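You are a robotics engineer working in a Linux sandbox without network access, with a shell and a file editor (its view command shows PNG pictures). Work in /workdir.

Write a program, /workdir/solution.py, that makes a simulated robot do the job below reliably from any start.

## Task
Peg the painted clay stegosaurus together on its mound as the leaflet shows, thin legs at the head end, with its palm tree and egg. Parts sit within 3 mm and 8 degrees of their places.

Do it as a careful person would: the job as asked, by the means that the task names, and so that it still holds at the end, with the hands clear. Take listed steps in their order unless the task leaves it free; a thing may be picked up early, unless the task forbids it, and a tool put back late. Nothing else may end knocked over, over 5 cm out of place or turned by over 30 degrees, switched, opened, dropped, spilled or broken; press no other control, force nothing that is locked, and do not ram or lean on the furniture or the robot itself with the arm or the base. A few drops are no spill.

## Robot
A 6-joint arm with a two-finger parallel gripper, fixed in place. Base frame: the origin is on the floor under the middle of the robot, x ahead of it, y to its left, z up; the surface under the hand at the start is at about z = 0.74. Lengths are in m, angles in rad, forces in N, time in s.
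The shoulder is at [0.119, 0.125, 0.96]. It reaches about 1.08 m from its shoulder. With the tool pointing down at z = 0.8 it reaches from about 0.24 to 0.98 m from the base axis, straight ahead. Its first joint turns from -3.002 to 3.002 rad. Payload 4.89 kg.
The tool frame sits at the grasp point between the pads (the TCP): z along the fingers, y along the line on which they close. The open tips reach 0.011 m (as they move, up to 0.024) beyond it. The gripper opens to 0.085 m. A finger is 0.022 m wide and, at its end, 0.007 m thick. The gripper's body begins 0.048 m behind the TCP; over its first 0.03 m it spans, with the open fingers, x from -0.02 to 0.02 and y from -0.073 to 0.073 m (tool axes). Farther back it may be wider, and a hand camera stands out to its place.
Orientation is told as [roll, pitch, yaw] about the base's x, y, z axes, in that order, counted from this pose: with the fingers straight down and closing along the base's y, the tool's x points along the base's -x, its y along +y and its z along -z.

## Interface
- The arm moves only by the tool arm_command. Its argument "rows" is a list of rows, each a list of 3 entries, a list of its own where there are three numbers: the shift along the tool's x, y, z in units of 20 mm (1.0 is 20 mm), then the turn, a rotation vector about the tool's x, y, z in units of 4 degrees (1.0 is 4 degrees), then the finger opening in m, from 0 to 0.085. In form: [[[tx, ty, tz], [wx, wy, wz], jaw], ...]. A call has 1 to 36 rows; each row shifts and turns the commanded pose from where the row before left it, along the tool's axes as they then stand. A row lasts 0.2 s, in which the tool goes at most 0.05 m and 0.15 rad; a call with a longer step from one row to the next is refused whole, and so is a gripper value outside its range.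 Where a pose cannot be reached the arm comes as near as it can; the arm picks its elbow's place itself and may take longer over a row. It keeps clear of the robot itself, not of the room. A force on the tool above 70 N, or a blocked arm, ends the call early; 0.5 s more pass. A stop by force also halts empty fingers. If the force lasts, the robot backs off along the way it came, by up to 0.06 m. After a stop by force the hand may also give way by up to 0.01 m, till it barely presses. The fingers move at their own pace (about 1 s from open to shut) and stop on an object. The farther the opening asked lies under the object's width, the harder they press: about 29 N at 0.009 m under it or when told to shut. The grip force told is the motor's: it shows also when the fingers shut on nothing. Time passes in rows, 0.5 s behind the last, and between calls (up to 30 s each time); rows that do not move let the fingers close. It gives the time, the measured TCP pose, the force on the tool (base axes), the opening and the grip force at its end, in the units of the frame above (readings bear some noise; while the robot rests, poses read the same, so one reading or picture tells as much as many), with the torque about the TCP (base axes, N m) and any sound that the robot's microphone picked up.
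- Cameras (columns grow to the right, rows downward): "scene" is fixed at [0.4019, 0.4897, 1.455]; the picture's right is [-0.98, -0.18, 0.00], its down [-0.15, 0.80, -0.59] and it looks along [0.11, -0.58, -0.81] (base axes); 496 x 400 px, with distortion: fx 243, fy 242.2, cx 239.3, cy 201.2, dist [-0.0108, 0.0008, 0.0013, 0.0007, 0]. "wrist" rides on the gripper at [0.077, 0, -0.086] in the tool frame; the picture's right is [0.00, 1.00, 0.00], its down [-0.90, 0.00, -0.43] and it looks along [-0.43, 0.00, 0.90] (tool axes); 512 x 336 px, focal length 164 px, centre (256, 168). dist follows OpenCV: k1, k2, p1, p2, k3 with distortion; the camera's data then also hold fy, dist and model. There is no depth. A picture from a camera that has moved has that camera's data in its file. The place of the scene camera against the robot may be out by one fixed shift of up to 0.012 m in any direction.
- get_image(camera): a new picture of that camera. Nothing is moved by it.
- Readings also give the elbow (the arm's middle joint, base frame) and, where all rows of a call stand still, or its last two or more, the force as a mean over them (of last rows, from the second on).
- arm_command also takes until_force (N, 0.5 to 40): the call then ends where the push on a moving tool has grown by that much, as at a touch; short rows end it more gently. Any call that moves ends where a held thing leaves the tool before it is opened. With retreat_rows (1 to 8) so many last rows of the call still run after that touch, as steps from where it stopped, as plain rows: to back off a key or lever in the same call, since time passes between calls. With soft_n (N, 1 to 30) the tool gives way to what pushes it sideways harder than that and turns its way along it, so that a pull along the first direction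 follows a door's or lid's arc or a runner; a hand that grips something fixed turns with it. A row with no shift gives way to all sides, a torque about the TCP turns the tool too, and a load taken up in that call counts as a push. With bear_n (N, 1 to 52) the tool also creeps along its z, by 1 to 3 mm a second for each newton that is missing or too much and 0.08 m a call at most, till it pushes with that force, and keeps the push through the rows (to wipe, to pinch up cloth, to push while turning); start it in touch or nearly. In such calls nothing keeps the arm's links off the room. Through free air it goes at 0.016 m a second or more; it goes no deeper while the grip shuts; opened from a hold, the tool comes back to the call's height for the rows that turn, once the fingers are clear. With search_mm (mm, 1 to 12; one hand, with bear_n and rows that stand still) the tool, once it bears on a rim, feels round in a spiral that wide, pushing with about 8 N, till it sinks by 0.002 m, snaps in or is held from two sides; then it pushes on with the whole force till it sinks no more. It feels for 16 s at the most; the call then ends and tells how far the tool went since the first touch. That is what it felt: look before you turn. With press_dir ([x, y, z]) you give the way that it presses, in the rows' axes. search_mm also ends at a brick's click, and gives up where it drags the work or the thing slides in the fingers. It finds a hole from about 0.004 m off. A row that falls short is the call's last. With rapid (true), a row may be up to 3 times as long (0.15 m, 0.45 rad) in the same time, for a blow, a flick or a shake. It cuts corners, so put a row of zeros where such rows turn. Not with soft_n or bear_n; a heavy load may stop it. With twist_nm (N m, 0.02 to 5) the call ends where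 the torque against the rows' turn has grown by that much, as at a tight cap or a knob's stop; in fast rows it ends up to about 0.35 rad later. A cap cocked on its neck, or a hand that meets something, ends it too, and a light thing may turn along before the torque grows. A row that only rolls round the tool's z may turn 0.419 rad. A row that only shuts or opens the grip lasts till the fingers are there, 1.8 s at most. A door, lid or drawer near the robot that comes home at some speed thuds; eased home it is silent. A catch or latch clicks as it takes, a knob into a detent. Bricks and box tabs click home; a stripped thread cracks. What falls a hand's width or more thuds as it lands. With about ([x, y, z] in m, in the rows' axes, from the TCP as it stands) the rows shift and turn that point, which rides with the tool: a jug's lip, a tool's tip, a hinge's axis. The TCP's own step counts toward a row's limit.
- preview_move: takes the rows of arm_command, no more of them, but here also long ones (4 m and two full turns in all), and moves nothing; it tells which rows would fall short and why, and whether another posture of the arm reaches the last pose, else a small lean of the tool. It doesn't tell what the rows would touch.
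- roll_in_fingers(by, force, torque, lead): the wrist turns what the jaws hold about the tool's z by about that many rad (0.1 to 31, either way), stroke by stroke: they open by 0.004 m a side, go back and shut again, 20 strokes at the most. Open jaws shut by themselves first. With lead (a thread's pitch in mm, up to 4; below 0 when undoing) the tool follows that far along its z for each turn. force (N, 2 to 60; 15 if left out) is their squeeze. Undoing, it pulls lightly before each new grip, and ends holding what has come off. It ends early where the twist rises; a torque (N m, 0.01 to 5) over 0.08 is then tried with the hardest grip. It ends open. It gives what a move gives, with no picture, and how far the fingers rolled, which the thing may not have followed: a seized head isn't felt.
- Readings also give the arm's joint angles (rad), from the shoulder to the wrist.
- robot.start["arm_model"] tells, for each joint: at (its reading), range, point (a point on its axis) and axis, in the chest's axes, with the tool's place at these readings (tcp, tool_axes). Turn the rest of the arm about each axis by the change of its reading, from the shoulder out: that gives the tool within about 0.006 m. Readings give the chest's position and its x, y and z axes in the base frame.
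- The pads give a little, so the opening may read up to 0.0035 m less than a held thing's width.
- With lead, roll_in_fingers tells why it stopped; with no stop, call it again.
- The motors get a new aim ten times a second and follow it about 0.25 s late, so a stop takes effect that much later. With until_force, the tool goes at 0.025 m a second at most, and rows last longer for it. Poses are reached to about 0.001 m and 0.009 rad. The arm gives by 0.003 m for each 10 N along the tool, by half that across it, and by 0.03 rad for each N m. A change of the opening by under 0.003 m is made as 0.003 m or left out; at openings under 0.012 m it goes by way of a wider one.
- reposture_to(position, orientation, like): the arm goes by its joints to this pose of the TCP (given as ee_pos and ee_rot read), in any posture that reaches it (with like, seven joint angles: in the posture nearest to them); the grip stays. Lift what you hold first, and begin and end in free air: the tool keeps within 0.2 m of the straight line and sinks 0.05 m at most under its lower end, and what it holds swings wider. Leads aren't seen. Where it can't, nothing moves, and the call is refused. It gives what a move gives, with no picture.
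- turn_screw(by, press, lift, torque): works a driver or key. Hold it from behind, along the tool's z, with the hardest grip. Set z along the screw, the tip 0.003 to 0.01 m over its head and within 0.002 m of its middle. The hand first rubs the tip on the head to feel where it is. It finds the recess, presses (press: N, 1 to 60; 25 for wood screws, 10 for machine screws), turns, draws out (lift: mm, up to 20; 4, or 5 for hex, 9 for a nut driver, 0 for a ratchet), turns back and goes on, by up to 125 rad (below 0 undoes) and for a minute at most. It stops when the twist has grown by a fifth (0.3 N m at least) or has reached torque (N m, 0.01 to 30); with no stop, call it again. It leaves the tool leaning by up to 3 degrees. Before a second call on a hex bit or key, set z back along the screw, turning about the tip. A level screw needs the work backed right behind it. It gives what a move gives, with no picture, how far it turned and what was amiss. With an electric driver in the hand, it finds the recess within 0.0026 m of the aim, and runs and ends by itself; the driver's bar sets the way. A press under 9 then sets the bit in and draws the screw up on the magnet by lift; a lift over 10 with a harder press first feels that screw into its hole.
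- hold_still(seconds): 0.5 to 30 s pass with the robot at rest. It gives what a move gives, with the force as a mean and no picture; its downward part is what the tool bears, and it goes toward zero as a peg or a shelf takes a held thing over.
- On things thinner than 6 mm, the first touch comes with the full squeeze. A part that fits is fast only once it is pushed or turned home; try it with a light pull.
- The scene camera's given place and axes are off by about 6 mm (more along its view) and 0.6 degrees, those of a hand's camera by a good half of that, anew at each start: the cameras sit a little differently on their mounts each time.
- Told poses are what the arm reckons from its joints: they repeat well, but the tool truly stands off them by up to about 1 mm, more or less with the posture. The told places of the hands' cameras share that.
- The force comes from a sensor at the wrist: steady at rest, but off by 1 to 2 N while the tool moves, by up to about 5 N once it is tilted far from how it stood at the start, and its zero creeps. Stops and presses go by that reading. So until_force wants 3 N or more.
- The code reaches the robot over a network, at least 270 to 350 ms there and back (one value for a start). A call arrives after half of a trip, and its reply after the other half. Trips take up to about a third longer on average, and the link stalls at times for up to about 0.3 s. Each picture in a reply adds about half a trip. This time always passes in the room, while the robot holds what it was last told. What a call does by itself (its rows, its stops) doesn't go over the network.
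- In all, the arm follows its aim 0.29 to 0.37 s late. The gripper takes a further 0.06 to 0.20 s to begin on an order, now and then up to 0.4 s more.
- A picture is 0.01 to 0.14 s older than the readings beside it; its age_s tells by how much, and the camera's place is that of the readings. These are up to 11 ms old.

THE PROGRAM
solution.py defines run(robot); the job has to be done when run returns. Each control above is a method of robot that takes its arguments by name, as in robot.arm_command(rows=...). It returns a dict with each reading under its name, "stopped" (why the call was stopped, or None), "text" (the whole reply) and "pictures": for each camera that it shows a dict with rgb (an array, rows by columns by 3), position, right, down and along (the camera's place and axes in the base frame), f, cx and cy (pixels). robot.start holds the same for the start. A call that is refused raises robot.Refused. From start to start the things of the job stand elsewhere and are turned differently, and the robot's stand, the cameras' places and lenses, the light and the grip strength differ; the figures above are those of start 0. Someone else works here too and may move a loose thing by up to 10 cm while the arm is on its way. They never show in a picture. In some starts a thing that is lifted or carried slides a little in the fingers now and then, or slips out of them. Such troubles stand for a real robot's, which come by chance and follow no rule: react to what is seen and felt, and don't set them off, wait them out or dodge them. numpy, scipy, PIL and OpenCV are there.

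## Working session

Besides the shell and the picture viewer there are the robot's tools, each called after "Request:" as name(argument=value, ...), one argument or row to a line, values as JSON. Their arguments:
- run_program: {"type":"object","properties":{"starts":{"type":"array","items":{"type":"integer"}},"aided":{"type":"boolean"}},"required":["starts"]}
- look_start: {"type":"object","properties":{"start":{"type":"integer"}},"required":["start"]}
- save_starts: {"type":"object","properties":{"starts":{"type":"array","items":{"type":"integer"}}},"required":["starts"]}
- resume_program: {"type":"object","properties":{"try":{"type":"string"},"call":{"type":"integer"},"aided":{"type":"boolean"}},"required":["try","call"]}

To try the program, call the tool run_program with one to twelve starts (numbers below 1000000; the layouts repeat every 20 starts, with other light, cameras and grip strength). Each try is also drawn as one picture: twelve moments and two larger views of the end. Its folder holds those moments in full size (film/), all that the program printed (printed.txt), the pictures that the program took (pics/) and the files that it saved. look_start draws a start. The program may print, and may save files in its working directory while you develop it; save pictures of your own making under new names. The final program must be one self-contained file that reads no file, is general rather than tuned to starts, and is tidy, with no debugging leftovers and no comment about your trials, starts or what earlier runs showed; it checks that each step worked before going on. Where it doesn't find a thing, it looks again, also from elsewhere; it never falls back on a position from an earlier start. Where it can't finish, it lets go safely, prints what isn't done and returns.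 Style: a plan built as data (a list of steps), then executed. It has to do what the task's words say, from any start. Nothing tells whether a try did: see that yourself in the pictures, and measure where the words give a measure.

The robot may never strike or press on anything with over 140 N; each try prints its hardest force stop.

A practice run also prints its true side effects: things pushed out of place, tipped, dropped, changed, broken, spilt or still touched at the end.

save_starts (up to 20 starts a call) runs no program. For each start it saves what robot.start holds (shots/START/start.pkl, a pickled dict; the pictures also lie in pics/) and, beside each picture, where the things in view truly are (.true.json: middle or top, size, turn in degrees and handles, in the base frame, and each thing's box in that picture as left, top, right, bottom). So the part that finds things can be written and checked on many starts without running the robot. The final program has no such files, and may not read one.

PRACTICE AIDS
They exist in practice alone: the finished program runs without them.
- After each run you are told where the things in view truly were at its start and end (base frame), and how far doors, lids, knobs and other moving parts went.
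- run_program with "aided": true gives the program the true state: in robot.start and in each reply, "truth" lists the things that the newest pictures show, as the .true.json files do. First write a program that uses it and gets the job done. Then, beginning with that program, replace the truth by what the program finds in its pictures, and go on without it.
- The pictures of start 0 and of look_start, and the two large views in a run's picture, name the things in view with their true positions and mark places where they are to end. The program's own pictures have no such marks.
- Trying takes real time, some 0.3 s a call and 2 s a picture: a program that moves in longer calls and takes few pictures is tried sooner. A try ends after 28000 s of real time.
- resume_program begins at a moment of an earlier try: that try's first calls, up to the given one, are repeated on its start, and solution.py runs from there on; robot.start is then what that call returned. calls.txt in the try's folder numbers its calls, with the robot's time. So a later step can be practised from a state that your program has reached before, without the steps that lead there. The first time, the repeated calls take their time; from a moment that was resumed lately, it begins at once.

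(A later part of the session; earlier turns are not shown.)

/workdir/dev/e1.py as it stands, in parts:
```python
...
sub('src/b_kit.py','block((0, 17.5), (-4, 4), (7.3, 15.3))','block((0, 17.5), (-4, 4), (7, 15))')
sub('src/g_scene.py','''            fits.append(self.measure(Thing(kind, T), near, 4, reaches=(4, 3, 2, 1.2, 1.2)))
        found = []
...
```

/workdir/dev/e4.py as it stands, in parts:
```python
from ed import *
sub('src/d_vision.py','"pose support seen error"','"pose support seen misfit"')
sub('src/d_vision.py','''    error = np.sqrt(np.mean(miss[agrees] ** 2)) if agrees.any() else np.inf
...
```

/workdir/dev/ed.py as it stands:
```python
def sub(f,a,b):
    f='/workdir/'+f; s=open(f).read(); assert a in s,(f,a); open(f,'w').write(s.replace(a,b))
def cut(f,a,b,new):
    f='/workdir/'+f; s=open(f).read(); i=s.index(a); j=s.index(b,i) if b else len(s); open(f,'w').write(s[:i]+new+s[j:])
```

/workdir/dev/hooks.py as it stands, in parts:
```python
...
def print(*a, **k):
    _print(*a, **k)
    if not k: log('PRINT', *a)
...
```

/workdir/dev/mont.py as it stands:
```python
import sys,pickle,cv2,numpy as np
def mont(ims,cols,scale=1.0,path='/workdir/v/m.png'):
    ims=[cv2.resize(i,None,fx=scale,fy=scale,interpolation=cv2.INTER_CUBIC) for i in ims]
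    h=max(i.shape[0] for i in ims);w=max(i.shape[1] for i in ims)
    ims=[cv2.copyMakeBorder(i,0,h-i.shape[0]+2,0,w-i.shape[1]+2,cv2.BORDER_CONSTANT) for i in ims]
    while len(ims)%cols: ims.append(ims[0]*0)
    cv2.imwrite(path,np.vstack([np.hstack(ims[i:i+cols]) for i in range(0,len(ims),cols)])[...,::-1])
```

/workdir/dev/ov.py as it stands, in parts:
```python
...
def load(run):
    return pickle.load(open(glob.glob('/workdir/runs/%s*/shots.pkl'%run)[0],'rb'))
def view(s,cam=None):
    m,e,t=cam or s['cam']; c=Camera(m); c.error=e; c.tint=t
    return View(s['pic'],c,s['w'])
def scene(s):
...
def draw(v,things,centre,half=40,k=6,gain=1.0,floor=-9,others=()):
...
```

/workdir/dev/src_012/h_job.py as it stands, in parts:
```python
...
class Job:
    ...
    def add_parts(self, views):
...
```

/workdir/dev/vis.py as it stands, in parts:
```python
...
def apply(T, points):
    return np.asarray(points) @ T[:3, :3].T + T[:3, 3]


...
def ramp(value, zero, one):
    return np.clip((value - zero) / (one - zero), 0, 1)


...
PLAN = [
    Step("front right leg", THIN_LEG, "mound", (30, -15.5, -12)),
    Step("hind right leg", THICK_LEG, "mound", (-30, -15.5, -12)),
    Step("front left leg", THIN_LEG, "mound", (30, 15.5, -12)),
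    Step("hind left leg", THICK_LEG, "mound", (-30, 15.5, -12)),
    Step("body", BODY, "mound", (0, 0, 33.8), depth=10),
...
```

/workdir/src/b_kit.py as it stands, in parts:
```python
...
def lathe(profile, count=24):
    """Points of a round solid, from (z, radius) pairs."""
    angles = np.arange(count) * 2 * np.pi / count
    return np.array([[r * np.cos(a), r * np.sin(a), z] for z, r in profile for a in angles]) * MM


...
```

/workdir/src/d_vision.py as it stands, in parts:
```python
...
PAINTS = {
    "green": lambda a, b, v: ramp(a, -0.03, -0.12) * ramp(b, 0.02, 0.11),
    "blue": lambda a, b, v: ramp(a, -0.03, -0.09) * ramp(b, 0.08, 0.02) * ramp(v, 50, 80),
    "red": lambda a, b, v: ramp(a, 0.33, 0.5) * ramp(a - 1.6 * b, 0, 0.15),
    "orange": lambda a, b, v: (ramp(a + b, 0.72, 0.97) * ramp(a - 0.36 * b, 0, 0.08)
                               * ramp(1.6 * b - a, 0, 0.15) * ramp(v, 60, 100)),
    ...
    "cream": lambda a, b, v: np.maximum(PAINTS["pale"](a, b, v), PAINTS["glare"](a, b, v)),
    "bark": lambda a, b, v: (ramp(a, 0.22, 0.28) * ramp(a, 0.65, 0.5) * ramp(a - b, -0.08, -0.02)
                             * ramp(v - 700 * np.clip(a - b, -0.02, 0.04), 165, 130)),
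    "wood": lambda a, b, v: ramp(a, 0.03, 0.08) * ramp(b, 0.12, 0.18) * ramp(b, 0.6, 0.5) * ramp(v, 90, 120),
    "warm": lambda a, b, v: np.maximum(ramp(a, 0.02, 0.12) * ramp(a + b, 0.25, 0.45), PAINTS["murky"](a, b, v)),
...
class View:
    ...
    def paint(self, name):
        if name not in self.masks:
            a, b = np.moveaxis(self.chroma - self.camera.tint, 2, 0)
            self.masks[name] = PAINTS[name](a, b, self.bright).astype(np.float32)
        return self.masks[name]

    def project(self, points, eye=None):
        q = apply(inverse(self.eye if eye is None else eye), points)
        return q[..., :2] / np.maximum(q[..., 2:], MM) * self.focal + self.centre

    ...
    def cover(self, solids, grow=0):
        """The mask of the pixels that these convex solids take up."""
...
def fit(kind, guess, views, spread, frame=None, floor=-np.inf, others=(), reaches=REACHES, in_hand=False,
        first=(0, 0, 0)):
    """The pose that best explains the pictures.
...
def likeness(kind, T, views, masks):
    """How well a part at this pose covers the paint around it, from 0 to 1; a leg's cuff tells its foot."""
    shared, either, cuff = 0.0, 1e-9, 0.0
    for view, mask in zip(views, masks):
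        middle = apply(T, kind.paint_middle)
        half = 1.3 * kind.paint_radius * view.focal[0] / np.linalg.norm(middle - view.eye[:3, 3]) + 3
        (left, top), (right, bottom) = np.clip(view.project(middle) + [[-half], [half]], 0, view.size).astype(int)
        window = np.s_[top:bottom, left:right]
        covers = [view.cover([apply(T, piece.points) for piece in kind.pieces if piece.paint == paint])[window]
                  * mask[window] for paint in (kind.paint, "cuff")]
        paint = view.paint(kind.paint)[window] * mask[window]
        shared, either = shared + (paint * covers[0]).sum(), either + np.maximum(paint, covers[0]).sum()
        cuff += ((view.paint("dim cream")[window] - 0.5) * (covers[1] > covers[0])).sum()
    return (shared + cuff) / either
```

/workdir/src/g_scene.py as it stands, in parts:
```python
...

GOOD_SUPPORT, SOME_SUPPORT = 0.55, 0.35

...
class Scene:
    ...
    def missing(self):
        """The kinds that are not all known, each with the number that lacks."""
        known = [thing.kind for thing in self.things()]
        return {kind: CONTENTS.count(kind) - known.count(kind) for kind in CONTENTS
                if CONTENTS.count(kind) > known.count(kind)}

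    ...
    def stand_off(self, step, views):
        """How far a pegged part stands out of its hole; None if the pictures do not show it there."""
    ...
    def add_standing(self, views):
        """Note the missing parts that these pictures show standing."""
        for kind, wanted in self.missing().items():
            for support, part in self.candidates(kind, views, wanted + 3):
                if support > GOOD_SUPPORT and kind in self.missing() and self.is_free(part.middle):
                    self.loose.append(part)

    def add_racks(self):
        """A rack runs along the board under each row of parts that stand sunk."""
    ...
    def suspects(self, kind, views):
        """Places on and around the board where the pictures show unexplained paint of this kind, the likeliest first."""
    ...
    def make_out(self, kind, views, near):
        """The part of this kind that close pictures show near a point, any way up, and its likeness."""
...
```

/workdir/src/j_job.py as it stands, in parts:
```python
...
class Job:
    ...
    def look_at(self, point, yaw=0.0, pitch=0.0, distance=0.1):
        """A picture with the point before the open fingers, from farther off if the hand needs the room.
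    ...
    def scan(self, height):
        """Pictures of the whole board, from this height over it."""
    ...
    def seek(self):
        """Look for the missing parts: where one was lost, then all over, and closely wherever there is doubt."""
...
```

```bash
cd /workdir; cat src/i_peg.py src/j_job.py
```

```text
# ---------------------------------------------------------------------------------------------
# Putting a peg in its hole
# ---------------------------------------------------------------------------------------------

FAST, CARRY, SLOW = 0.04, 0.03, 0.005
TOUCH, LEAD_IN = 3.0, 5.0

# Where to try next, in mm across the way in, when a peg meets the rim of its hole.
SEARCH = [(0, 0), (0, 0), (1.4, 0), (-1.4, 0), (0, 1.3), (0, -1.3), (2.8, 0), (-2.8, 0),
          (1.4, 1.3), (-1.4, 1.3), (1.4, -1.3), (-1.4, -1.3)]


class Pegging:
    """One go at a hole with the held part. Its progress is told as the way that is left to the seat."""

    def __init__(self, arm, scene, held, step, way, offset=(0, 0)):
        self.arm, self.scene, self.held, self.step, self.way = arm, scene, held, step, way
        self.inward = scene.seat(step)[:3, :3] @ step.way
        first = Z if step.level else unit(np.cross(arm.pose[:3, 1], self.inward))
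        self.shift = (offset[0] * first + offset[1] * np.cross(self.inward, first)) * MM
        self.tip, self.nudge, self.free = apply(held.pose, step.tip), np.zeros(6), arm.force
        self.bearable = 2.0 if step.level else np.inf if step.press else 1.0

    def tool(self, left):
        return shifted(entry(self.scene, self.step, self.way, left), self.shift) @ inverse(self.held.pose)

    def left(self):
        return (apply(self.tool(0), self.tip) - apply(self.arm.pose, self.tip)) @ self.inward

    def resistance(self):
        return (self.free - self.arm.force) @ self.inward

    def advance(self, lefts, force, pace=4 * MM):
        return self.arm.feel([nudged(self.tool(left), self.nudge) for left in lefts], force, pace)

    def line_up(self):
        """Bring the peg's tip onto the hole's axis, just before the mouth; False if it met something."""
        going = True
        for left in self.step.depth + np.array((4.4, 3.3, 2.2) if self.step.level else (6.5, 4.3, 2.2)) * MM:
            going = going and self.advance([left], TOUCH)
            correction = whole_steps(self.arm.pose, self.tool(left), self.tip, self.inward)
            self.nudge += correction
            self.nudge[:3] += self.inward * np.round((self.left() - left) / GRID) * GRID * going
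            if not correction.any():
                break
        self.free = self.arm.force
        return going

    def enter(self):
        """True once the tip has passed the mouth."""
        depth = self.step.depth
        if self.line_up():
            self.advance([depth + MM, depth - 2 * MM, depth - 4.5 * MM], LEAD_IN, 3 * MM)
        return self.left() < depth - 2.5 * MM and self.resistance() < self.bearable

    def drive_home(self):
        """True once the part is felt to be home, or is so near that it drops there when it is let go."""
        step = self.step
        obstacles = self.scene.obstacles(host=self.scene.fixed[step.host])
        room = obstacles.gaps(self.tool(step.short), hand_boxes(release_opening(step.kind)))[1]
        cramped = room < 0.5 * MM and not step.level
        stop = max(2 * MM, step.short + 2 * MM - room) if cramped else 2 * MM
        self.advance([np.clip(step.depth - 7 * MM, stop, max(self.left(), stop)), stop], LEAD_IN)
        if self.left() > stop + 2.5 * MM:
            return False
        if cramped or not step.press:
            return self.resistance() < self.bearable
        for beyond in (1.5, 3, 4.5):
            if not self.advance([-beyond * MM], LEAD_IN, 2 * MM) or self.resistance() > 1.8:
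                return self.left() < min(4.5 * MM, step.depth - 4 * MM)
        return False

    def back_out(self):
        lefts = [left for left in (self.step.depth - 7 * MM, self.step.depth - 2 * MM) if left > self.left()]
        self.arm.follow([(nudged(self.tool(left), self.nudge), SLOW) for left in lefts + [self.step.hover]])
# ---------------------------------------------------------------------------------------------
# The job
# ---------------------------------------------------------------------------------------------

OVERVIEWS = [(0.65, 0.1, 1.06), (0.72, 0.1, 1.12), (0.55, -0.2, 1.1), (0.55, 0.4, 1.1)]
CEILING = 1.1
TRAVEL_GAP = 12 * MM
PROUD = 2.2 * MM
TRIES = 6


class Unfinished(Exception):
    """The job cannot go on."""


class Retry(Exception):
    """This try at a step has failed."""


def rise_over(thing, tool):
    """How far the tool has to rise for the finger tips to clear the thing."""
    tips = apply(tool, box_corners(finger_boxes(thing.kind.width)))[:, 2].min()
    return apply(thing.pose, thing.kind.points)[:, 2].max() - tips + TRAVEL_GAP


class Job:
    """Carries out the plan. held is the part in the hand, with its pose on the tool, and taken is that part as it
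    stood before; lost_at is where a part was last known that is missing now."""

    def __init__(self, robot):
        self.arm = Arm(robot)
        self.scene = self.held = self.taken = self.lost_at = None

    # Moving about

    def travel(self, goal, opening=None, first=()):
        """Go up, across at the lowest clear height, and down; first are legs to begin with."""
        arm = self.arm
        start = first[-1][0] if first else arm.aim
        boxes = hand_boxes(arm.width)
        if opening is not None:
            arm.jaw = opening
            boxes = np.concatenate([boxes, finger_boxes(opening)])
        obstacles = self.scene.obstacles()
        length, angle = separation(start, goal)
        height = max(start[2, 3], goal[2, 3])
        for T in between(start, goal, np.linspace(0, 1, int(max(length / 0.01, angle / 0.12)) + 2)):
            while height < CEILING and obstacles.gaps(at_height(T, height), boxes, self.held).min() < TRAVEL_GAP:
                height += 5 * MM
        pace = CARRY if self.held else FAST
        legs = [(at_height(start, height), 0.02), (at_height(goal, height), pace), (goal, 0.015)]
        if not arm.follow(list(first) + legs):
            arm.follow([], rest=4)
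            self.check_hold()
            self.rise(0.03)
            raise Retry("the arm was stopped on its way")

    def rise(self, height):
        self.arm.follow([(shifted(self.arm.aim, Z * height), 0.012)])

    def look(self):
        view = self.arm.look()
        if self.held:
            view.held = [Thing(self.held.kind, view.tool @ self.held.pose)]
        return view

    def look_at(self, point, yaw=0.0, pitch=0.0, distance=0.1):
        """A picture with the point before the open fingers, from farther off if the hand needs the room.

        The angles are in degrees; with no yaw the camera looks across the board.
        """
        obstacles = self.scene.obstacles()
        tool = tool_pose(point, heading(self.scene.board.frame) + yaw * DEG, pitch * DEG) @ pose((-0.025, 0, -distance))
        while tool[2, 3] < CEILING and obstacles.gaps(tool, hand_boxes(WIDE_OPEN)).min() < TRAVEL_GAP + 5 * MM:
            tool = tool @ pose(-Z * 0.01)
        self.travel(tool, WIDE_OPEN)
        return self.look()

    # Looking things over

    def scan(self, height):
        """Pictures of the whole board, from this height over it."""
        board = self.scene.board
        ends = np.linspace(-1, 1, 5) * (board.half_size[1] - 0.08)
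        places = [apply(board.frame, (0.025, y, height)) for y in ends]
        if np.linalg.norm(places[-1] - self.arm.pose[:3, 3]) < np.linalg.norm(places[0] - self.arm.pose[:3, 3]):
            places.reverse()
        views = []
        for place in places:
            self.travel(tool_pose(place, heading(board.frame)), WIDE_OPEN)
            views.append(self.look())
        return views

    def find_board(self):
        self.arm.jaw = WIDE_OPEN
        for place in OVERVIEWS:
            self.arm.follow([(at_height(self.arm.aim, place[2]), FAST), (tool_pose(place), FAST)])
            view = self.look()
            board = find_board(view)
            if board:
                self.arm.camera.tint = wood_tint(view, board)
                return board
        raise Unfinished("the board was not found")

    def survey(self):
        """Find the board, the mound and the parts, and calibrate the camera on the mound."""
        scene = self.scene = Scene(self.find_board())
        views = []
        for height, further in [(0.19, 0.0), (0.16, 0.02), (0.23, 0.01)]:
            views += self.scan(height)
            sightings = [(find_mound(view, scene.floor + MOUND_HEIGHT), view) for view in views]
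            sightings = [(T, view) for T, view in sightings if T is not None]
            if not sightings:
                continue
            T, _ = min(sightings, key=lambda item: np.linalg.norm(item[0][:3, 3] - item[1].eye[:3, 3]))
            scene.fixed["mound"] = Thing(MOUND, T)
            scene.add_parts(views)
            least = further + (0.15 if TRUNK in scene.missing() else 0.05)
            close = [self.look_at(T[:3, 3], yaw, pitch, least + more)
                     for yaw, pitch, more in [(90, 0, 0), (90, -20, 0.06), (0, -25, 0.04), (0, 0, 0),
                                              (-90, -20, 0.06), (-90, 0, 0)]]
            T, misfit = calibrate(self.arm.camera, close + views, T)
            if misfit < 0.5:
                scene.board.frame[2, 3] = T[2, 3] - MOUND_HEIGHT
                scene.loose, scene.fixed = [], {"mound": Thing(MOUND, T)}
                scene.add_parts(views + close)
                return
        raise Unfinished("the mound was not made out")

    def seek(self):
        """Look for the missing parts: where one was lost, then all over, and closely wherever there is doubt."""
        scene = self.scene
        for height in (None, 0.19, 0.16):
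            if not scene.missing() or height is None and self.lost_at is None:
                continue
            views = self.scan(height) if height else self.look_around(self.lost_at, 0.15)
            for place in scene.add_parts(views)[:3]:
                if scene.missing():
                    scene.add_parts(self.look_around(place, 0.06))
        self.lost_at = None

    def look_around(self, point, distance):
        return [self.look_at(point, yaw, -10, distance) for yaw in (-40, 40)]

    # Taking and leaving a part

    def forget(self, part, why):
        self.lost_at = part.middle
        raise Retry(f"the {part.kind.name} {why}")

    def remeasure(self, part):
        """Measure a part anew from where the hand is; False if it is no longer there."""
        view = self.look()
        alone = self.scene.measure(part, [view], 1.5)
        if alone.support < SOME_SUPPORT:
            return False
        if np.linalg.norm(apply(alone.pose, part.kind.middle) - part.middle) > 2.5 * MM:
            part.pose, part.views = alone.pose, []
        part.views.append(view)
        part.pose = self.scene.measure(part, part.views, 1, REACHES[1:]).pose
        return True

    def close_on(self, part, grasp):
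        """Go down to the part and grip it; False, with the hand clear again, if that fails."""
        arm, kind = self.arm, part.kind
        rise = rise_over(part, part.pose @ grasp)
        self.travel(shifted(part.pose @ grasp, Z * rise), pick_opening(kind))
        if not self.remeasure(part):
            return False
        target = part.pose @ grasp
        if arm.feel([shifted(target, Z * (rise - 5 * MM)), target], TOUCH + 1) and self.remeasure(part):
            closing = arm.pose[:3, 1]
            aside = (part.pose @ grasp - arm.pose)[:3, 3] @ closing * closing
            if np.linalg.norm(aside) > 0.6 * GRID:
                arm.follow([(shifted(arm.aim, np.round(aside / GRID) * GRID), SLOW)])
            arm.grip(kind.width - 10 * MM)
            if self.grips(kind):
                in_hand = inverse(arm.pose) @ part.pose
                in_hand[1, 3] -= apply(in_hand, kind.grip_point)[1]
                self.held, self.taken = Thing(kind, in_hand), part
                return True
            arm.grip(pick_opening(kind))
        self.rise(rise)
        return False

    def pick(self, part, grasp):
        """Take a loose part; gives the first leg of the way up."""
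        taken = self.close_on(part, grasp)
        self.scene.loose.remove(part)
        if not taken:
            self.forget(part, "was not where it had been seen")
        return shifted(self.arm.aim, Z * (part.kind.sunk + 4 * MM)), SLOW

    def grips(self, kind):
        return abs(self.arm.width - kind.width) < 3.5 * MM

    def check_hold(self):
        if self.held and not self.grips(self.held.kind):
            kind, self.held = self.held.kind, None
            self.forget(Thing(kind, pose((*self.arm.pose[:2, 3], self.scene.floor))), "slipped out")

    def let_go(self):
        """Open the fingers and rise clear of the part."""
        part, self.held = Thing(self.held.kind, self.arm.pose @ self.held.pose), None
        self.arm.grip(release_opening(part.kind))
        self.rise(rise_over(part, self.arm.pose))

    def set_down(self, T, first=()):
        """Lower the held part to this pose till it touches, and leave it there."""
        goal = T @ inverse(self.held.pose)
        self.travel(shifted(goal, Z * (self.held.kind.sunk + 15 * MM)), first=first)
        self.arm.feel([goal, shifted(goal, -Z * 3 * MM)], TOUCH)
        self.scene.loose.append(Thing(self.held.kind, T, standing=self.taken.standing))
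        self.let_go()

    # One step

    def sight(self, step):
        """Measure the part in the hand and its host, in one picture."""
        view = self.arm.look()
        self.held.pose = fit_held(self.held, view)
        view.held = [Thing(self.held.kind, view.tool @ self.held.pose)]
        self.scene.measure_host(step, [view])

    def peg(self, step, way, lift):
        """Carry the held part to its hole, put it in and let go."""
        self.travel(entry(self.scene, step, way, step.hover) @ inverse(self.held.pose), first=[lift])
        self.check_hold()
        for offset in SEARCH:
            self.sight(step)
            pegging = Pegging(self.arm, self.scene, self.held, step, way, offset)
            if pegging.enter() and pegging.drive_home():
                break
            pegging.back_out()
            if not self.grips(step.kind):
                break
        else:
            raise Retry(f"the {step.name} would not go in")
        self.let_go()

    def push_on(self, step):
        """Take hold of a part that stands out of its hole, and drive it home."""
        part = self.scene.fixed[step.name]
        way = choose_way(self.scene, step, part, spins=[heading(inverse(self.scene.seat(step)) @ part.pose)])
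        if way and self.close_on(part, way.grasp):
            del self.scene.fixed[step.name]
            Pegging(self.arm, self.scene, self.held, step, way).drive_home()
            self.scene.fixed[step.name] = part
            self.let_go()

    def confirm(self, step, views):
        """Check by eye that a part is home. In doubt it is looked at from the side, and pushed on if it stands out."""
        part = self.scene.fixed[step.name]
        out = self.scene.stand_off(step, views)
        for attempt in range(3):
            if out is not None and out < PROUD:
                return True
            if attempt:
                self.push_on(step)
            part.views = [self.look_at(part.middle, yaw, -30, 0.06) for yaw in (-35, 35)]
            out = self.scene.stand_off(step, part.views)
            if out is None:
                del self.scene.fixed[step.name]
                self.forget(part, "did not stay")
        return out < PROUD

    def attempt(self, step):
        scene = self.scene
        self.seek()
        parts = [part for part in scene.loose if part.kind is step.kind]
        if not parts:
            raise Unfinished(f"the {step.name} was not found")
        part = min(parts, key=lambda part: np.linalg.norm(part.middle - scene.seat(step)[:3, 3]))
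        way = choose_way(scene, step, part)
        if way is None:
            raise Unfinished(f"there is no room for the hand at the {step.name}")
        lift = self.pick(part, way.grasp)
        self.peg(step, way._replace(skew=choose_skew(scene, step)), lift)
        scene.fixed[step.name] = Thing(step.kind, scene.fixed[step.host].home @ step.seat @ step.sag @ turn(Z * way.spin))
        self.confirm(step, [self.look()])

    def carry_out(self, step):
        for _ in range(TRIES):
            try:
                if self.held:
                    self.set_down(self.taken.pose)
                if step.name not in self.scene.fixed:
                    self.attempt(step)
                return
            except Retry as trouble:
                print(f"{step.name}: {trouble}")
        raise Unfinished(f"the {step.name} could not be put in place")

    # The end

    def inspect(self):
        """Look the finished model over from the side; gives the steps whose parts are not home."""
        middle = self.scene.fixed["body"].middle
        views = [self.look_at(middle + shift * self.scene.board.frame[:3, 1], yaw, -35, 0.06)
                 for shift, yaw in [(-0.09, 25), (0, 0), (0.06, -25)]]
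        amiss = []
        for step in PLAN:
            try:
                if step.host not in self.scene.fixed or not self.confirm(step, views):
                    amiss.append(step)
            except Retry as trouble:
                print(f"{step.name}: {trouble}")
                amiss.append(step)
        return amiss

    def withdraw(self):
        """Put back what is still held, and take the hand up out of the way."""
        if self.held:
            try:
                self.set_down(self.taken.pose)
            except Retry:
                self.arm.feel([at_height(self.arm.aim, self.scene.floor)], TOUCH)
                if self.held:
                    self.let_go()
        self.arm.follow([(at_height(self.arm.aim, max(self.arm.pose[2, 3], 1.0)), 0.02)])


def run(robot):
    job, amiss = Job(robot), []
    try:
        job.survey()
        for _ in range(2):
            for step in PLAN:
                job.carry_out(step)
            amiss = job.inspect()
            if all(step.name in job.scene.fixed for step in PLAN):
                break
    except (Unfinished, Retry, robot.Refused) as trouble:
        print(f"Stopped: {trouble}.")
    job.withdraw()
    undone = [step.name for step in PLAN if step in amiss or not job.scene or step.name not in job.scene.fixed]
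    print("Not done: " + ", ".join(undone) if undone else "The stegosaurus is complete.")
```

```bash
cd /workdir/dev; cat build.sh lib.sh hooks.py ov.py t13.py t14.py t18.py probe_drop.py off.py fin.py st.py lg.sh ed.py
```

```text
# usage: build.sh final | build.sh dev [stop step name]
cd /workdir; bash dev/lib.sh; cp dev/vis.py solution.py
if [ "$1" = dev ]; then cat dev/hooks.py >> solution.py; echo "STOP_AT = '$2'" >> solution.py; fi
python -m py_compile solution.py && wc -l solution.py
cd /workdir; python - <<'P'
import glob
open('dev/vis.py','w').write('\n\n'.join(open(f).read().strip('\n')+'\n' for f in sorted(glob.glob('src/*.py'))))
P


# ======================= dev hooks (never in the final program) =======================
import pickle, time, sys, traceback
np.set_printoptions(precision=2, suppress=True, linewidth=220)
LOG = open('log.txt', 'w'); SHOTS = []; ST = {'job': None, 'step': ''}
def log(*a):
    print(*a, file=LOG); LOG.flush()
_print = print
def print(*a, **k):
    _print(*a, **k)
    if not k: log('PRINT', *a)
def ps(T):
    return '%s rv%s' % (np.round(T[:3, 3] * 1e3, 1), np.round(rotvec(T) / DEG, 1))
def now():
    return '%6.1f' % ST['job'].arm.reading['time']
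_fit = fit
def fit(kind, guess, views, spread, *a, **k):
    r = _fit(kind, guess, views, spread, *a, **k)
    who = [f.name for f in traceback.extract_stack()[-4:-1]]
    if ('candidates' not in who or r.support > .35) and 'fitted' not in who:
        c = kind.grip_point
        log('   fit', who[-2:], kind.name, 'hand' if k.get('in_hand') else '', 'v', [v.n for v in views], 'sup %.2f n %d err %.2f' % r[1:],
            'd', np.round((apply(r.pose, c) - apply(guess, c)) * 1e3, 2), np.round(rotvec(r.pose @ inverse(guess)) / DEG, 1), 'at', np.round(apply(r.pose, kind.middle) * 1e3, 1), 'hd %.1f' % (heading(r.pose) / DEG))
    return r
_look = Arm.look
def look(self):
    got = self.robot.get_image(camera='wrist'); pic = got['pictures']['wrist']
    v = View(pic, self.camera, self.width); v.n = len(SHOTS); j = ST['job']
    sc = j.scene
    SHOTS.append(dict(pic=pic, w=self.width, ee=self.pose, step=ST['step'], who=[f.name for f in traceback.extract_stack()[-4:-1]], truth=got.get('truth'), time=self.reading['time'],
        held=j.held and (j.held.kind.name, j.held.pose.copy()), cam=(self.camera.mount, self.camera.error, self.camera.tint),
        scene=sc and dict(board=(sc.board.frame.copy(), sc.board.half_size), loose=[(t.kind.name, t.pose.copy()) for t in sc.loose], placed={n: (t.kind.name, t.pose.copy()) for n, t in sc.fixed.items()})))
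    tr = ''
    if got.get('truth') and ST['step']:
        key = ST['kind'].name.split()[-1]; p = self.pose[:3, 3]
        c = [t for t in got['truth'] if key in t['name']]
        if c:
            t = min(c, key=lambda t: np.linalg.norm(np.array(t['centre']) - p)); tr = 'TRUTH %s %s yaw %s tilt %s' % (t['name'], t['centre'], t['yaw'], t['tilt'])
    log(now(), 'look', v.n, tr)
    return v
Arm.look = look
_follow = Arm.follow
def follow(self, legs, rest=1, **o):
    ok = _follow(self, legs, rest, **o); who = [f.name for f in traceback.extract_stack()[-3:-1]]
    y, l = yaw_and_lean(self.pose)
    log(now(), '/'.join(who), np.round(self.pose[:3, 3] * 1e3, 1), 'yaw %.0f' % (y / DEG), 'lean', np.round(l[:2] / DEG, 1), 'e', np.round((self.pose - (legs[-1][0] if legs else self.aim))[:3, 3] * 1e3, 1), 'F', self.force, 'w %.1f' % (self.width * 1e3),
        '' if ok else 'STOP ' + str(self.reading['stopped'])[:40 if ST.setdefault('n', []).append(1) or len(ST['n']) > 1 else 400], self.reading.get('sound') or self.reading.get('sounds') or '')
    return ok
Arm.follow = follow
_carry = Job.carry_out
def carry_out(self, step):
    ST['step'] = step.name; ST['kind'] = step.kind; log('=====', step.name, 'cpu %.1f' % time.process_time())
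    if step.name == STOP_AT: raise Unfinished('dev stop')
    _carry(self, step)
Job.carry_out = carry_out
_init = Job.__init__
def init(self, robot):
    ST['job'] = self; _init(self, robot)
Job.__init__ = init
_cal = calibrate
def calibrate(camera, views, mound):
    T, e = _cal(camera, views, mound)
    log('calibrated', None if T is None else ps(T), e, ps(camera.error), 'tint', camera.tint); return T, e
_way = choose_way
def choose_way(*a, **k):
    w = _way(*a, **k); log('   way', w and (ps(w.grasp @ DOWN), 'spin %.0f' % (w.spin / DEG))); return w
_off = Scene.stand_off
def stand_off(self, step, views):
    r = _off(self, step, views); log('   OFF', step.name, len(views), None if r is None else round(r * 1e3, 1)); return r
Scene.stand_off = stand_off
_insp = Job.inspect
def inspect(self):
    log('===== inspect'); ST['step'] = ''; return _insp(self)
Job.inspect = inspect
_ws = whole_steps
def whole_steps(tool, goal, point, inward):
    n = _ws(tool, goal, point, inward); log('   tip miss', np.round((apply(goal, point) - apply(tool, point)) * 1e3, 2), 'steps', np.round(n[:3] / GRID), np.round(n[3:] / NOTCH)); return n
Job.whole_steps = None
def truth_of(thing, T):
    tr = SHOTS[-1]['truth']
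    if not tr: return ''
    key = thing.kind.name.split()[-1]; m = apply(T, thing.kind.middle)
    c = [t for t in tr if key in t['name']]
    if not c: return ''
    t = min(c, key=lambda t: np.linalg.norm(np.array(t['centre']) - m))
    return '%s true-believed %s yaw %s (%.1f) tilt %s (%.1f)' % (key, np.round((np.array(t['centre']) - m) * 1e3, 1), t['yaw'], heading(T) / DEG, t['tilt'], angle_between(T[:3, 2], Z) / DEG)
_sight = Job.sight
def sight(self, step):
    _sight(self, step); h = self.held; host = self.scene.fixed[step.host]; tool = self.arm.pose
    log('   SIGHT', truth_of(h, tool @ h.pose), '| as gripped', truth_of(h, tool @ h.home).split('believed')[-1].split('yaw')[0], '|', truth_of(host, host.pose))
Job.sight = sight
_run = run
def run(robot):
    try:
        _run(robot)
    except Exception:
        log(traceback.format_exc()); _print(traceback.format_exc())
    finally:
        log('cpu %.1f' % time.process_time())
        pickle.dump(SHOTS, open('shots.pkl', 'wb'))
import pickle,sys,glob
from vis import *
import vis
from mont import mont
np.set_printoptions(precision=2,suppress=True,linewidth=200)
KINDS={k.name:k for k in CONTENTS+[MOUND]}
def load(run):
    return pickle.load(open(glob.glob('/workdir/runs/%s*/shots.pkl'%run)[0],'rb'))
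def view(s,cam=None):
    m,e,t=cam or s['cam']; c=Camera(m); c.error=e; c.tint=t
    return View(s['pic'],c,s['w'])
def scene(s):
    d=s['scene']; sc=Scene(Area(*d['board'])); sc.loose=[Thing(KINDS[k],T,standing=T[2,2]>.999) for k,T in d['loose']]
    sc.fixed={n:Thing(KINDS[k],T) for n,(k,T) in d['placed'].items() if k!='rack'}; return sc
def draw(v,things,centre,half=40,k=6,gain=1.0,floor=-9,others=()):
    c=np.round(v.project(np.array(centre))).astype(int); o=np.clip(c-half,0,v.size-2*half)
    im=cv2.resize(np.clip(v.rgb[o[1]:o[1]+2*half,o[0]:o[0]+2*half]*gain,0,255).astype(np.uint8),None,fx=k,fy=k,interpolation=cv2.INTER_CUBIC)
    for t in things:
        for paint,spots,uv,n in outline(v,t.kind,t.pose,floor,[x for x in list(things)+list(others) if x is not t]):
            off,w,b=v.edges(uv,n,paint,1.2)
            for p,q,ww in zip(uv,uv+off[:,None]*n,w):
                cv2.circle(im,tuple(int(x) for x in np.round((p-o+.5)*k-.5)),1,(255,0,255),-1)
                if ww>.15: cv2.circle(im,tuple(int(x) for x in np.round((q-o+.5)*k-.5)),1,(0,255,255),-1)
    return im
from ov import *
import time
for run in sys.argv[1:]:
  for f in sorted(glob.glob('/workdir/runs/%s*/shots.pkl'%run)):
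    S=pickle.load(open(f,'rb')); out=[]
    cal=[s for s in S if s['step']][0]; V=[view(s,cal['cam']) for s in S if not s['step']][1:12]
    sc=scene(cal); sc.loose=[]; sc.fixed={'mound':sc.fixed['mound']}
    sup={}
    _c=sc.candidates
    def c(kind,views,n):
        r=_c(kind,views,n); k=CONTENTS.count(kind); sup[kind.name]=(round(r[k-1][0],2) if len(r)>=k else None,[round(x[0],2) for x in r[k:k+1]]); return r
    sc.candidates=c; d=sc.add_standing(V)
    for s in S:
        if s['who'][-1]=='look' and s['who'][-2]=='place':
            sc2=scene(s); st=[p for p in PLAN if p.name==s['step']][0]
            r=sc2.stand_off(st,[view(s)]); out.append('x' if r is None else '%.1f'%(r*1e3))
    lo=[float(sup[k][0] or 0) for k in ('palm trunk','egg')]; out=out[-3:]
    print(f.split('/')[-2][4:],[k.name for k in sc.missing()],lo,' '.join(out))
from ov import *
import time
S=load(sys.argv[1]); s=[s for s in S if s['step']][0]; sc=scene(s)
for st in PLAN:
    t=time.time(); part=min([p for p in sc.loose if p.kind is st.kind],key=lambda p:np.linalg.norm(p.middle-sc.seat(st)[:3,3]))
    w=choose_way(sc,st,part); ob=sc.obstacles(but=[part],host=sc.fixed[st.host])
    there=entry(sc,st,w,st.short)@w.grasp; y,l=yaw_and_lean(there)
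    print('%-20s yaw %4.0f>%4.0f lean %s gaps there %s here %s %.1fs'%(st.name,yaw_and_lean(part.pose@w.grasp)[0]/DEG,y/DEG,np.round(l[:2]/DEG),ob.gaps(there,hand_boxes(release_opening(st.kind)))*1e3,ob.gaps(part.pose@w.grasp,hand_boxes(pick_opening(st.kind)))*1e3,time.time()-t))
    sc.loose.remove(part); sc.fixed[st.name]=Thing(st.kind,sc.fixed[st.host].home@st.seat@st.sag@turn(Z*w.spin))
from ov import *
import time,ast,re
def kind_of(n):
    return [k for k in KINDS.values() if all(w in n for w in k.name.split())and not(k is TAIL and 'spike' in n)][0]
ims=[]; OUT={}
for r in sys.argv[1:] or ('014_start13','014_start33','014_start28'):
    S=load(r); L=open('/workdir/runs/%s/log.txt'%r).read(); n=int(re.search(r'SCANNED (\d+)',L).group(1))
    F=[(int(a),ast.literal_eval(b)) for a,b in re.findall(r'FALLEN (\d+) (.*)',L)]
    sc0=scene([s for s in S if s['step']][0]); sc0.add_racks(); sc=scene(S[n-1]); sc.fixed=sc0.fixed
    scan=[view(s) for s in S[n-5:n]]
    for i,t in sorted(F,key=lambda f:-kind_of(f[1]['name']).painted_area):
        k=kind_of(t['name']); c=np.array(t['centre']); t0=time.time()
        sus=sc.suspects(k,scan); d=[np.linalg.norm((p-c)[:2]) for p in sus]; rank=int(np.argmin(d)) if d else None
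        V=[view(s) for s in S[i:i+3]]; score,p=sc.make_out(k,V,sus[rank] if d and min(d)<.04 else c)
        print(r[-2:],'%-12s rank %s/%d d%.0f'%(k.name,rank,len(d),min(d,default=9)*1e3),'score %.2f'%score,p and (np.round((p.middle-c)*1e3).astype(int).tolist(),'tilt %.0f/%d'%(angle_between(p.pose[:3,2],Z)/DEG,t['tilt']),'S' if p.standing else ''),'%.0fs'%(time.time()-t0))
        if p:
            sc.loose.append(p); h=int(np.clip(k.radius*1100,18,50)); ims.append(cv2.resize(draw(V[1],[p],p.middle,half=h,k=4),(150,150),interpolation=cv2.INTER_AREA))
    OUT[r]=sc
mont(ims,10,1,'/workdir/v/a.png'); pickle.dump({r:[(p.kind.name,p.pose) for p in sc.loose if not p.standing or p.views] for r,sc in OUT.items()},open('fallen.pkl','wb'))

def run(robot):
    job = Job(robot); arm = job.arm
    try:
        job.survey(); sc = job.scene
        rng = np.random.default_rng(int(abs(robot.start['ee_pos'][1]) * 1e4))
        for pitch, pace, w in [(0, .0005, .035), (50, .0005, .035), (50, .001, .035)]:
            T = tool_pose((.66, .27, .8), 0, pitch * DEG); low = apply(T, box_corners(finger_boxes(w)))[:, 2].min()
            T = shifted(T, Z * (sc.floor - low)); job.travel(shifted(T, Z * .004), w)
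            arm.feel([shifted(T, -Z * .004)], 3, pace); log('TOUCH', pitch, pace, (arm.pose - T)[2, 3], arm.reading['text'][:260].replace('\n', ' '))
            job.rise(.03)
        names = ['front right leg', 'hind right leg', 'head', 'tail', 'front yellow plate', 'red plate', 'inner tail spike', 'egg', 'palm trunk', 'palm crown']
        seats = {}
        for st in PLAN:
            seats[st.name] = (sc.fixed['mound'].pose if st.host == 'mound' else seats[st.host]) @ st.seat
        for st in [s for s in PLAN if s.name in names]:
            try:
                ST['step'] = st.name; ST['kind'] = st.kind
                part = min([p for p in sc.loose if p.kind is st.kind], key=lambda p: np.linalg.norm(p.middle - seats[st.name][:3, 3]))
                sc.fixed['x'] = Thing(RACK, pose((0, 0, -1))); fake = Step('f', st.kind, 'x', (part.pose[:3, 3] + Z) / MM)
                way = choose_way(sc, fake, part); del sc.fixed['x']
                lift = job.pick(part, way.grasp); u = rng.uniform(0.1, .8)
                goal = shifted(arm.aim, (seats[st.name] - part.pose)[:3, 3] * u * [1, 1, 0] + Z * rng.uniform(.05, .08))
                job.travel(goal, first=[lift]); job.held = None; arm.grip(WIDE_OPEN); job.rise(.1)
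                log('DROP', st.name, ps(goal))
            except Retry as e: log('retry', e)
        ST['step'] = ''
        job.scan(.19); log('SCANNED', len(SHOTS))
        tr = {}
        for s in SHOTS[-5:]:
            for t in s['truth']: tr[(t['name'], tuple(t['centre']))] = t
        for t in tr.values():
            c = np.array(t['centre'])
            if any(k in t['name'] for k in ('leg', 'plate', 'spike', 'egg', 'palm', 'head', 'tail')) and c[2] > .7 and all(np.linalg.norm(p.middle - c) > .006 for p in sc.loose):
                log('FALLEN', len(SHOTS), t); _print(t['name'], t['centre'], t['yaw'], t['tilt'])
                for yaw in (-60, 0, 60): job.look_at(c + rng.normal(0, .005, 3), yaw, -10, .1)
    except Exception:
        log(traceback.format_exc()); _print(traceback.format_exc())
    finally:
        pickle.dump(SHOTS, open('shots.pkl', 'wb'))
import sys,glob,re
for f in sorted(glob.glob('/workdir/runs/%s*/log.txt'%sys.argv[1])):
    t=open(f).read(); out=[]
    for part in t.split('===== ')[1:]:
        o=re.findall(r'OFF (.*?) (\d) (\S+)',part); n=part.count('SIGHT')
        if part.startswith('inspect'): out.append('| '+' '.join(x[2] for x in o))
        else: out.append('>'.join(x[2] for x in o)+('(%d)'%n if n>1 else ''))
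    print(f.split('/')[-2][9:],' '.join(out))
import pickle,glob,sys,numpy as np
# last known truth of placed things per run
for f in sorted(sum([glob.glob('/workdir/runs/%s*/shots.pkl'%a) for a in sys.argv[1:]],[])):
    S=pickle.load(open(f,'rb')); last=None
    for s in S:
        if s['truth'] and len([t for t in s['truth'] if 'spike' in t['name'] and t['centre'][2]>.81])>0 and s['step'] in('palm crown','palm trunk','egg'): last=s['truth']
    if not last: print(f); continue
    g=lambda k:sorted([t for t in last if k in t['name'] and t['centre'][2]>.8],key=lambda t:-t['centre'][1])
    fm=lambda t:'%d,%d,%d t%d'%(*[round(c*1e3) for c in t['centre']],t['tilt'])
    print(f.split('/')[-2][4:],'B',[fm(t)+' y%s'%t['yaw'] for t in g('body')],'T',[fm(t)+' y%s'%t['yaw'] for t in g('dinosaur tail')],'S',[fm(t) for t in g('spike')],'P',[t['tilt'] for t in g('plate')])
import sys,glob,re
for f in sorted(glob.glob('/workdir/runs/%s*/log.txt'%sys.argv[1])):
    t=open(f).read(); out=[]
    for part in t.split('===== ')[1:]:
        name=part.split(' cpu')[0]; n=part.count('SIGHT'); sl=[]
        for m in re.finditer(r'SIGHT.*?\[(.*?)\].*?tilt (\d+).*as gripped\s*\[(.*?)\]',part):
            e=[float(x) for x in m.group(1).split()]; g=[float(x) for x in m.group(3).split()]
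            if abs(g[2])>1.5 or abs(e[2])>1.5: sl.append('z%.1f>%.1f'%(g[2],e[2]))
        if n!=1 or sl: out.append('%s:%d %s'%(name,n,','.join(sl[:2])))
    sup=[(float(m.group(2)),m.group(1)) for m in re.finditer(r"'sits'\] (.*?)  v.*?sup ([\d.]+)",t)]
    rem=[(float(m.group(2)),m.group(1)) for m in re.finditer(r"'measure'\] (.*?)  v \[\d+\] sup ([\d.]+)",t)]
    cal=re.search(r'calibrated .*?\] ([\d.]+) ',t)
    print(f.split('/')[-2],'|'.join(out),'| sits',sorted(sup)[:2],'rem',sorted(rem)[:2])
# lg.sh RUN_startS from to
grep -v -e "'find'" -e fitted /workdir/runs/$1*/log.txt | sed 's/  */ /g; s/stopped in row/row/; s/the force on the tool/force/' | awk "/===== $2/,/===== $3/" | cut -c1-${4:-190}
def sub(f,a,b):
    f='/workdir/'+f; s=open(f).read(); assert a in s,(f,a); open(f,'w').write(s.replace(a,b))
def cut(f,a,b,new):
    f='/workdir/'+f; s=open(f).read(); i=s.index(a); j=s.index(b,i) if b else len(s); open(f,'w').write(s[:i]+new+s[j:])
```

```bash
cd /workdir/dev; python - <<'P'
from ed import *
sub('src/j_job.py','''            scene.add_parts(views)
            least''','''            scene.add_standing(views)
            least''')
sub('src/j_job.py','''                scene.add_parts(views + close)
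                return''','''                scene.add_standing(views + close)
                self.seek()
                scene.add_racks()
                return''')
cut('src/j_job.py','    def seek(self):','    # Taking and leaving','''    def seek(self):
        """Look for the missing parts: where one was lost, then all over, and closely wherever their paint shows."""
        scene, lost_at, self.lost_at = self.scene, self.lost_at, None
        for height in (None, 0.19, 0.16):
            if not scene.missing() or height is None and lost_at is None:
                continue
            views = self.scan(height) if height else self.look_around(lost_at, 0.16)
            scene.add_standing(views)
            for kind in scene.missing():
                for place in scene.suspects(kind, views)[:4 if height else 2]:
                    if kind in scene.missing():
                        likeness, part = scene.make_out(kind, self.look_around(place, 0.1), place)
                        if likeness > GOOD_LIKENESS:
                            scene.loose.append(part)

    def look_around(self, point, distance):
        return [self.look_at(point, yaw, -10, distance) for yaw in (-60, 0, 60)]

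''')
sub('src/j_job.py','''        self.seek()
        parts = [part for part in scene.loose if part.kind is step.kind]
''','''        if self.lost_at is not None or step.kind not in [part.kind for part in scene.loose]:
            self.seek()
        parts = [part for part in scene.loose if part.kind is step.kind]
''')
sub('src/g_scene.py','GOOD_SUPPORT, SOME_SUPPORT = 0.55, 0.35','GOOD_SUPPORT, SOME_SUPPORT, GOOD_LIKENESS = 0.55, 0.35, 0.6')
sub('src/d_vision.py','''    return (shared + cuff) / either
''','''    return (shared + cuff) / either
''')
P
bash lib.sh
cat > t20.py <<'P'
from ov import *
# trunk stand-off, single view, across runs
ims=[]
for run in sys.argv[1:]:
  for f in sorted(glob.glob('/workdir/runs/%s*/shots.pkl'%run)):
    S=pickle.load(open(f,'rb')); st=[p for p in PLAN if p.name=='palm trunk'][0]
    c=[s for s in S if s['step']=='palm trunk' and 'palm trunk' in s['scene']['placed']]
    if not c: continue
    s=c[0]; sc=scene(s); v=view(s); p=sc.fixed['palm trunk']
    r0=fit(p.kind,p.pose,[v],(.7,.7,3.2,2,2,.01),others=sc.parts(but=[p]))
    r=sc.stand_off(st,[v]); print(f.split('/')[-2],r and round(r*1e3,1),r0[1:])
    ims.append(cv2.resize(draw(v,[p],p.middle+Z*.02,half=60,k=4),(300,300),interpolation=cv2.INTER_AREA))
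    m=v.paint('bark'); o=np.clip(np.round(v.project(p.middle+Z*.02)).astype(int)-60,0,v.size-120)
    ims.append(cv2.resize(np.dstack([m[o[1]:o[1]+120,o[0]:o[0]+120]*255]*3).astype(np.uint8),(300,300)))
mont(ims[:12],6,1,'/workdir/v/a.png')
P
python t20.py 012
```

```text
012_start10 0.8 (np.float64(0.5492957746478874), 71, np.float64(0.8326796149993537))
012_start11 -0.6 (np.float64(0.7285714285714285), 70, np.float64(0.5229188651841453))
012_start12 0.7 (np.float64(0.6376811594202898), 69, np.float64(0.6808020553641427))
012_start13 1.7 (np.float64(0.5797101449275363), 69, np.float64(0.7835872702734887))
012_start14 0.8 (np.float64(0.7123287671232876), 73, np.float64(0.5435649306560484))
012_start15 1.4 (np.float64(0.5142857142857142), 70, np.float64(0.9534489920757085))
012_start17 0.8 (np.float64(0.5), 70, np.float64(0.9782733985037987))
012_start18 -0.3 (np.float64(0.4142857142857143), 70, np.float64(1.2095687168748919))
012_start21 None (np.float64(0.2608695652173913), 69, np.float64(1.4813062038068845))
012_start41 None (np.float64(0.30985915492957744), 71, np.float64(1.2796088806109507))
```

View /workdir/v/a.png

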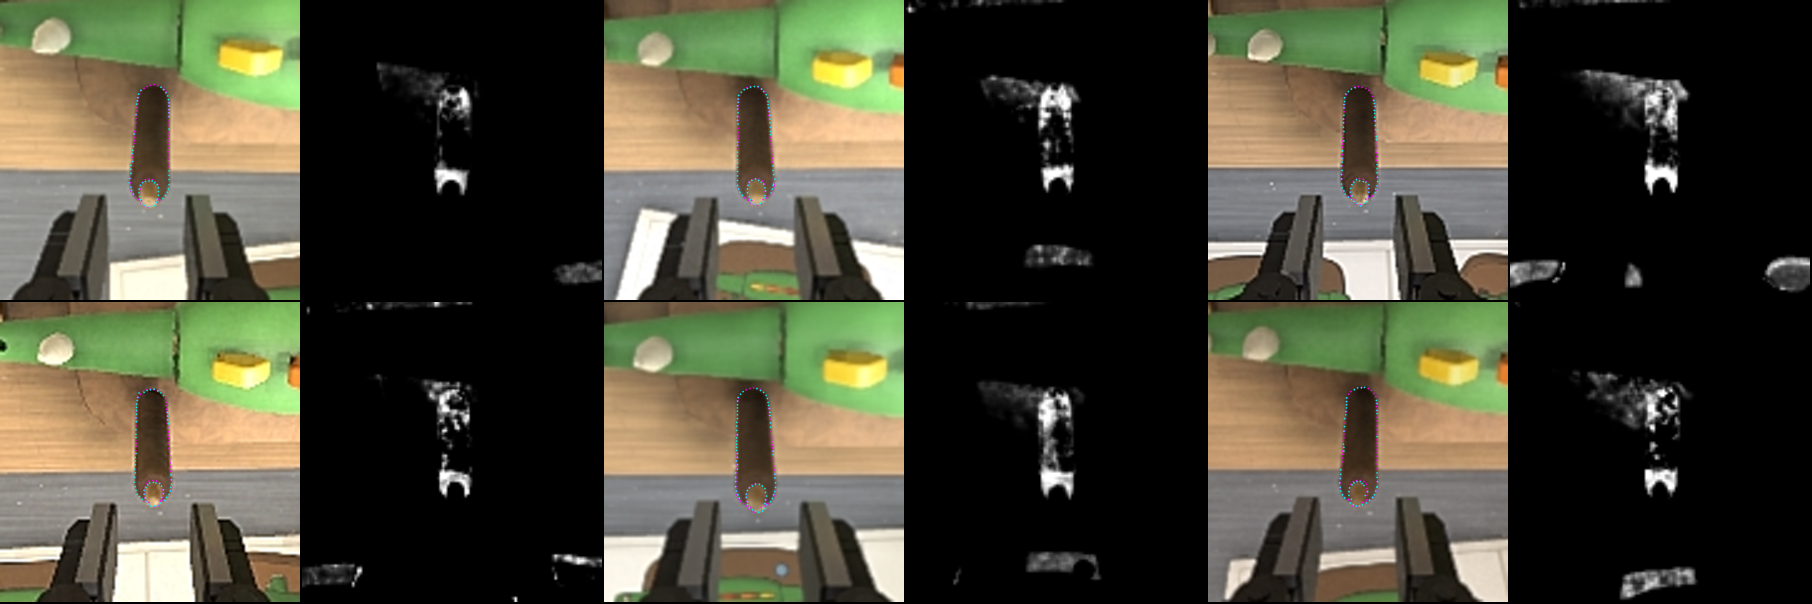

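```bash
cd /workdir/dev; cat > t21.py <<'P'
from ov import *
for run in sys.argv[1:]:
  for f in sorted(glob.glob('/workdir/runs/%s*/shots.pkl'%run)):
    S=pickle.load(open(f,'rb'))
    c=[s for s in S if s['step']=='palm trunk' and 'palm trunk' in s['scene']['placed']]
    if not c: continue
    s=c[0]; sc=scene(s); v=view(s); p=sc.fixed['palm trunk']
    m=v.cover([apply(p.pose,lathe([(25,5.5),(90,5)]))])>0; ring=(v.cover([apply(p.pose,lathe([(12,16),(50,16)]))])>0)&(v.cover([apply(p.pose,lathe([(12,12),(110,11)]))])==0)
    ch=v.chroma-v.camera.tint
    q=lambda k:' '.join(str(np.round(np.percentile(x[k],[5,50,95]),2)) for x in (ch[...,0],ch[...,0]-ch[...,1],v.bright))
    print(f.split('/')[-2][9:],q(m),'|',q(ring))
P
python t21.py 012
```

```text
10 [0.21 0.25 0.28] [-0.15 -0.09 -0.04] [56.27 69.11 87.73] | [0.21 0.23 0.25] [-0.06 -0.03 -0.01] [ 99.4  149.93 222.27]
11 [0.22 0.25 0.29] [-0.11 -0.07  0.  ] [58.05 73.18 86.28] | [-0.14  0.24  0.26] [-0.59 -0.04  0.  ] [ 82.08 153.61 231.2 ]
12 [0.24 0.27 0.3 ] [-0.1  -0.07 -0.02] [48.29 63.4  75.93] | [0.11 0.25 0.28] [-0.31 -0.04 -0.01] [ 75.88 137.05 198.2 ]
13 [0.21 0.26 0.3 ] [-0.14 -0.09 -0.02] [57.34 75.27 93.49] | [0.02 0.23 0.26] [-0.4  -0.04 -0.01] [ 97.04 165.8  228.18]
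14 [0.23 0.27 0.29] [-0.1  -0.06 -0.01] [48.45 65.85 80.51] | [-0.21  0.23  0.25] [-0.64 -0.04 -0.03] [ 77.74 138.65 198.65]
15 [0.23 0.27 0.31] [-0.15 -0.09 -0.03] [45.75 58.5  69.81] | [0.05 0.24 0.26] [-0.37 -0.05 -0.02] [ 73.55 128.93 188.15]
17 [0.23 0.28 0.32] [-0.14 -0.07 -0.  ] [43.37 63.55 79.27] | [-0.    0.24  0.26] [-0.44 -0.05 -0.03] [ 69.98 130.03 192.23]
18 [0.21 0.26 0.3 ] [-0.17 -0.09 -0.01] [44.75 60.95 75.62] | [0.02 0.24 0.27] [-0.46 -0.04 -0.  ] [ 63.8  135.65 196.6 ]
21 [0.23 0.26 0.29] [-0.13 -0.09 -0.04] [52.4  67.31 81.13] | [-0.24  0.22  0.24] [-0.7  -0.05 -0.02] [ 85.39 143.31 212.14]
41 [0.23 0.28 0.31] [-0.16 -0.11 -0.05] [42.47 53.88 68.52] | [-0.28  0.24  0.28] [-0.79 -0.06 -0.02] [ 72.11 122.45 179.44]
```

```bash
cd /workdir/dev; python - <<'P'
from ed import *
cut('src/d_vision.py','''    "bark": lambda''','''    "wood": lambda''','''    "lit bark": lambda a, b, v: (ramp(a, 0.22, 0.28) * ramp(a - b, -0.08, -0.02)
                                 * ramp(v - 700 * np.clip(a - b, -0.02, 0.04), 165, 130)),
    "dark bark": lambda a, b, v: ramp(a, 0.16, 0.22) * ramp(a - b, -0.24, -0.17) * ramp(v, 100, 78),
    "bark": lambda a, b, v: np.maximum(PAINTS["lit bark"](a, b, v), PAINTS["dark bark"](a, b, v)) * ramp(a, 0.65, 0.5),
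''')
P
bash lib.sh; python t20.py 012 | cut -c1-70 & python t13.py 012 013 > /tmp/t13.txt & python t18.py | grep -e trunk -e ERR; wait; cut -c1-60 /tmp/t13.txt
```

```text
012_start10 1.7 (np.float64(0.9166666666666666), 72, np.float64(0.1983
012_start11 -0.3 (np.float64(0.8840579710144928), 70, np.float64(0.272
012_start12 1.3 (np.float64(0.9230769230769231), 69, np.float64(0.2832
012_start13 2.2 (np.float64(0.9420289855072463), 69, np.float64(0.1795
012_start14 0.6 (np.float64(0.9014084507042254), 73, np.float64(0.2631
012_start15 1.0 (np.float64(0.9090909090909091), 71, np.float64(0.3754
012_start17 1.6 (np.float64(0.8333333333333334), 70, np.float64(0.4723
012_start18 1.1 (np.float64(0.8676470588235294), 70, np.float64(0.4791
012_start21 -1.3 (np.float64(0.8507462686567164), 69, np.float64(0.514
012_start41 -2.7 (np.float64(0.855072463768116), 71, np.float64(0.3927
13 palm trunk   rank 0/2 d181 score 0.68 ([0, 1, 1], 'tilt 92/91', '') 3s
33 palm trunk   rank 0/5 d16 score 0.49 ([-14, -1, 6], 'tilt 99/91', '') 3s
28 palm trunk   rank 0/5 d3 score 0.22 ([6, 2, -8], 'tilt 72/85', '') 3s
start10 [] [0.9, 0.91] 0.0 1.7 1.1
start11 [] [0.89, 0.97] 0.1 -0.3 0.9
start12 [] [0.92, 0.91] -0.3 1.3 1.1
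start13 [] [0.85, 0.74] -0.3 2.2 1.0
start14 [] [0.9, 0.86] 0.2 0.6 0.3
start15 [] [0.93, 1.0] 0.6 1.0 0.4
start16 [] [0.94, 0.97] -0.7 -0.4 -0.4
start17 [] [0.91, 0.94] -0.1 1.6 0.8
start18 [] [0.93, 1.0] 0.2 1.1 1.0
start19 [] [0.93, 1.0] -0.7 -0.9 -0.7
start21 [] [0.9, 1.0] 1.1 -1.3 -0.8
start41 [] [0.9, 1.0] 0.2 -2.7 -1.4
start23 [] [0.89, 0.98] 
start24 [] [0.93, 0.88] 
start25 [] [0.94, 1.0] 
start26 [] [0.92, 0.82] 
start27 [] [0.95, 1.0] 
start28 [] [0.92, 0.98] 
start29 [] [0.91, 0.91] 
start30 [] [0.93, 0.94] 
start31 [] [0.92, 0.99] 
start32 [] [0.83, 0.7] 
start33 [] [0.92, 1.0] 
start34 [] [0.93, 1.0] 
```

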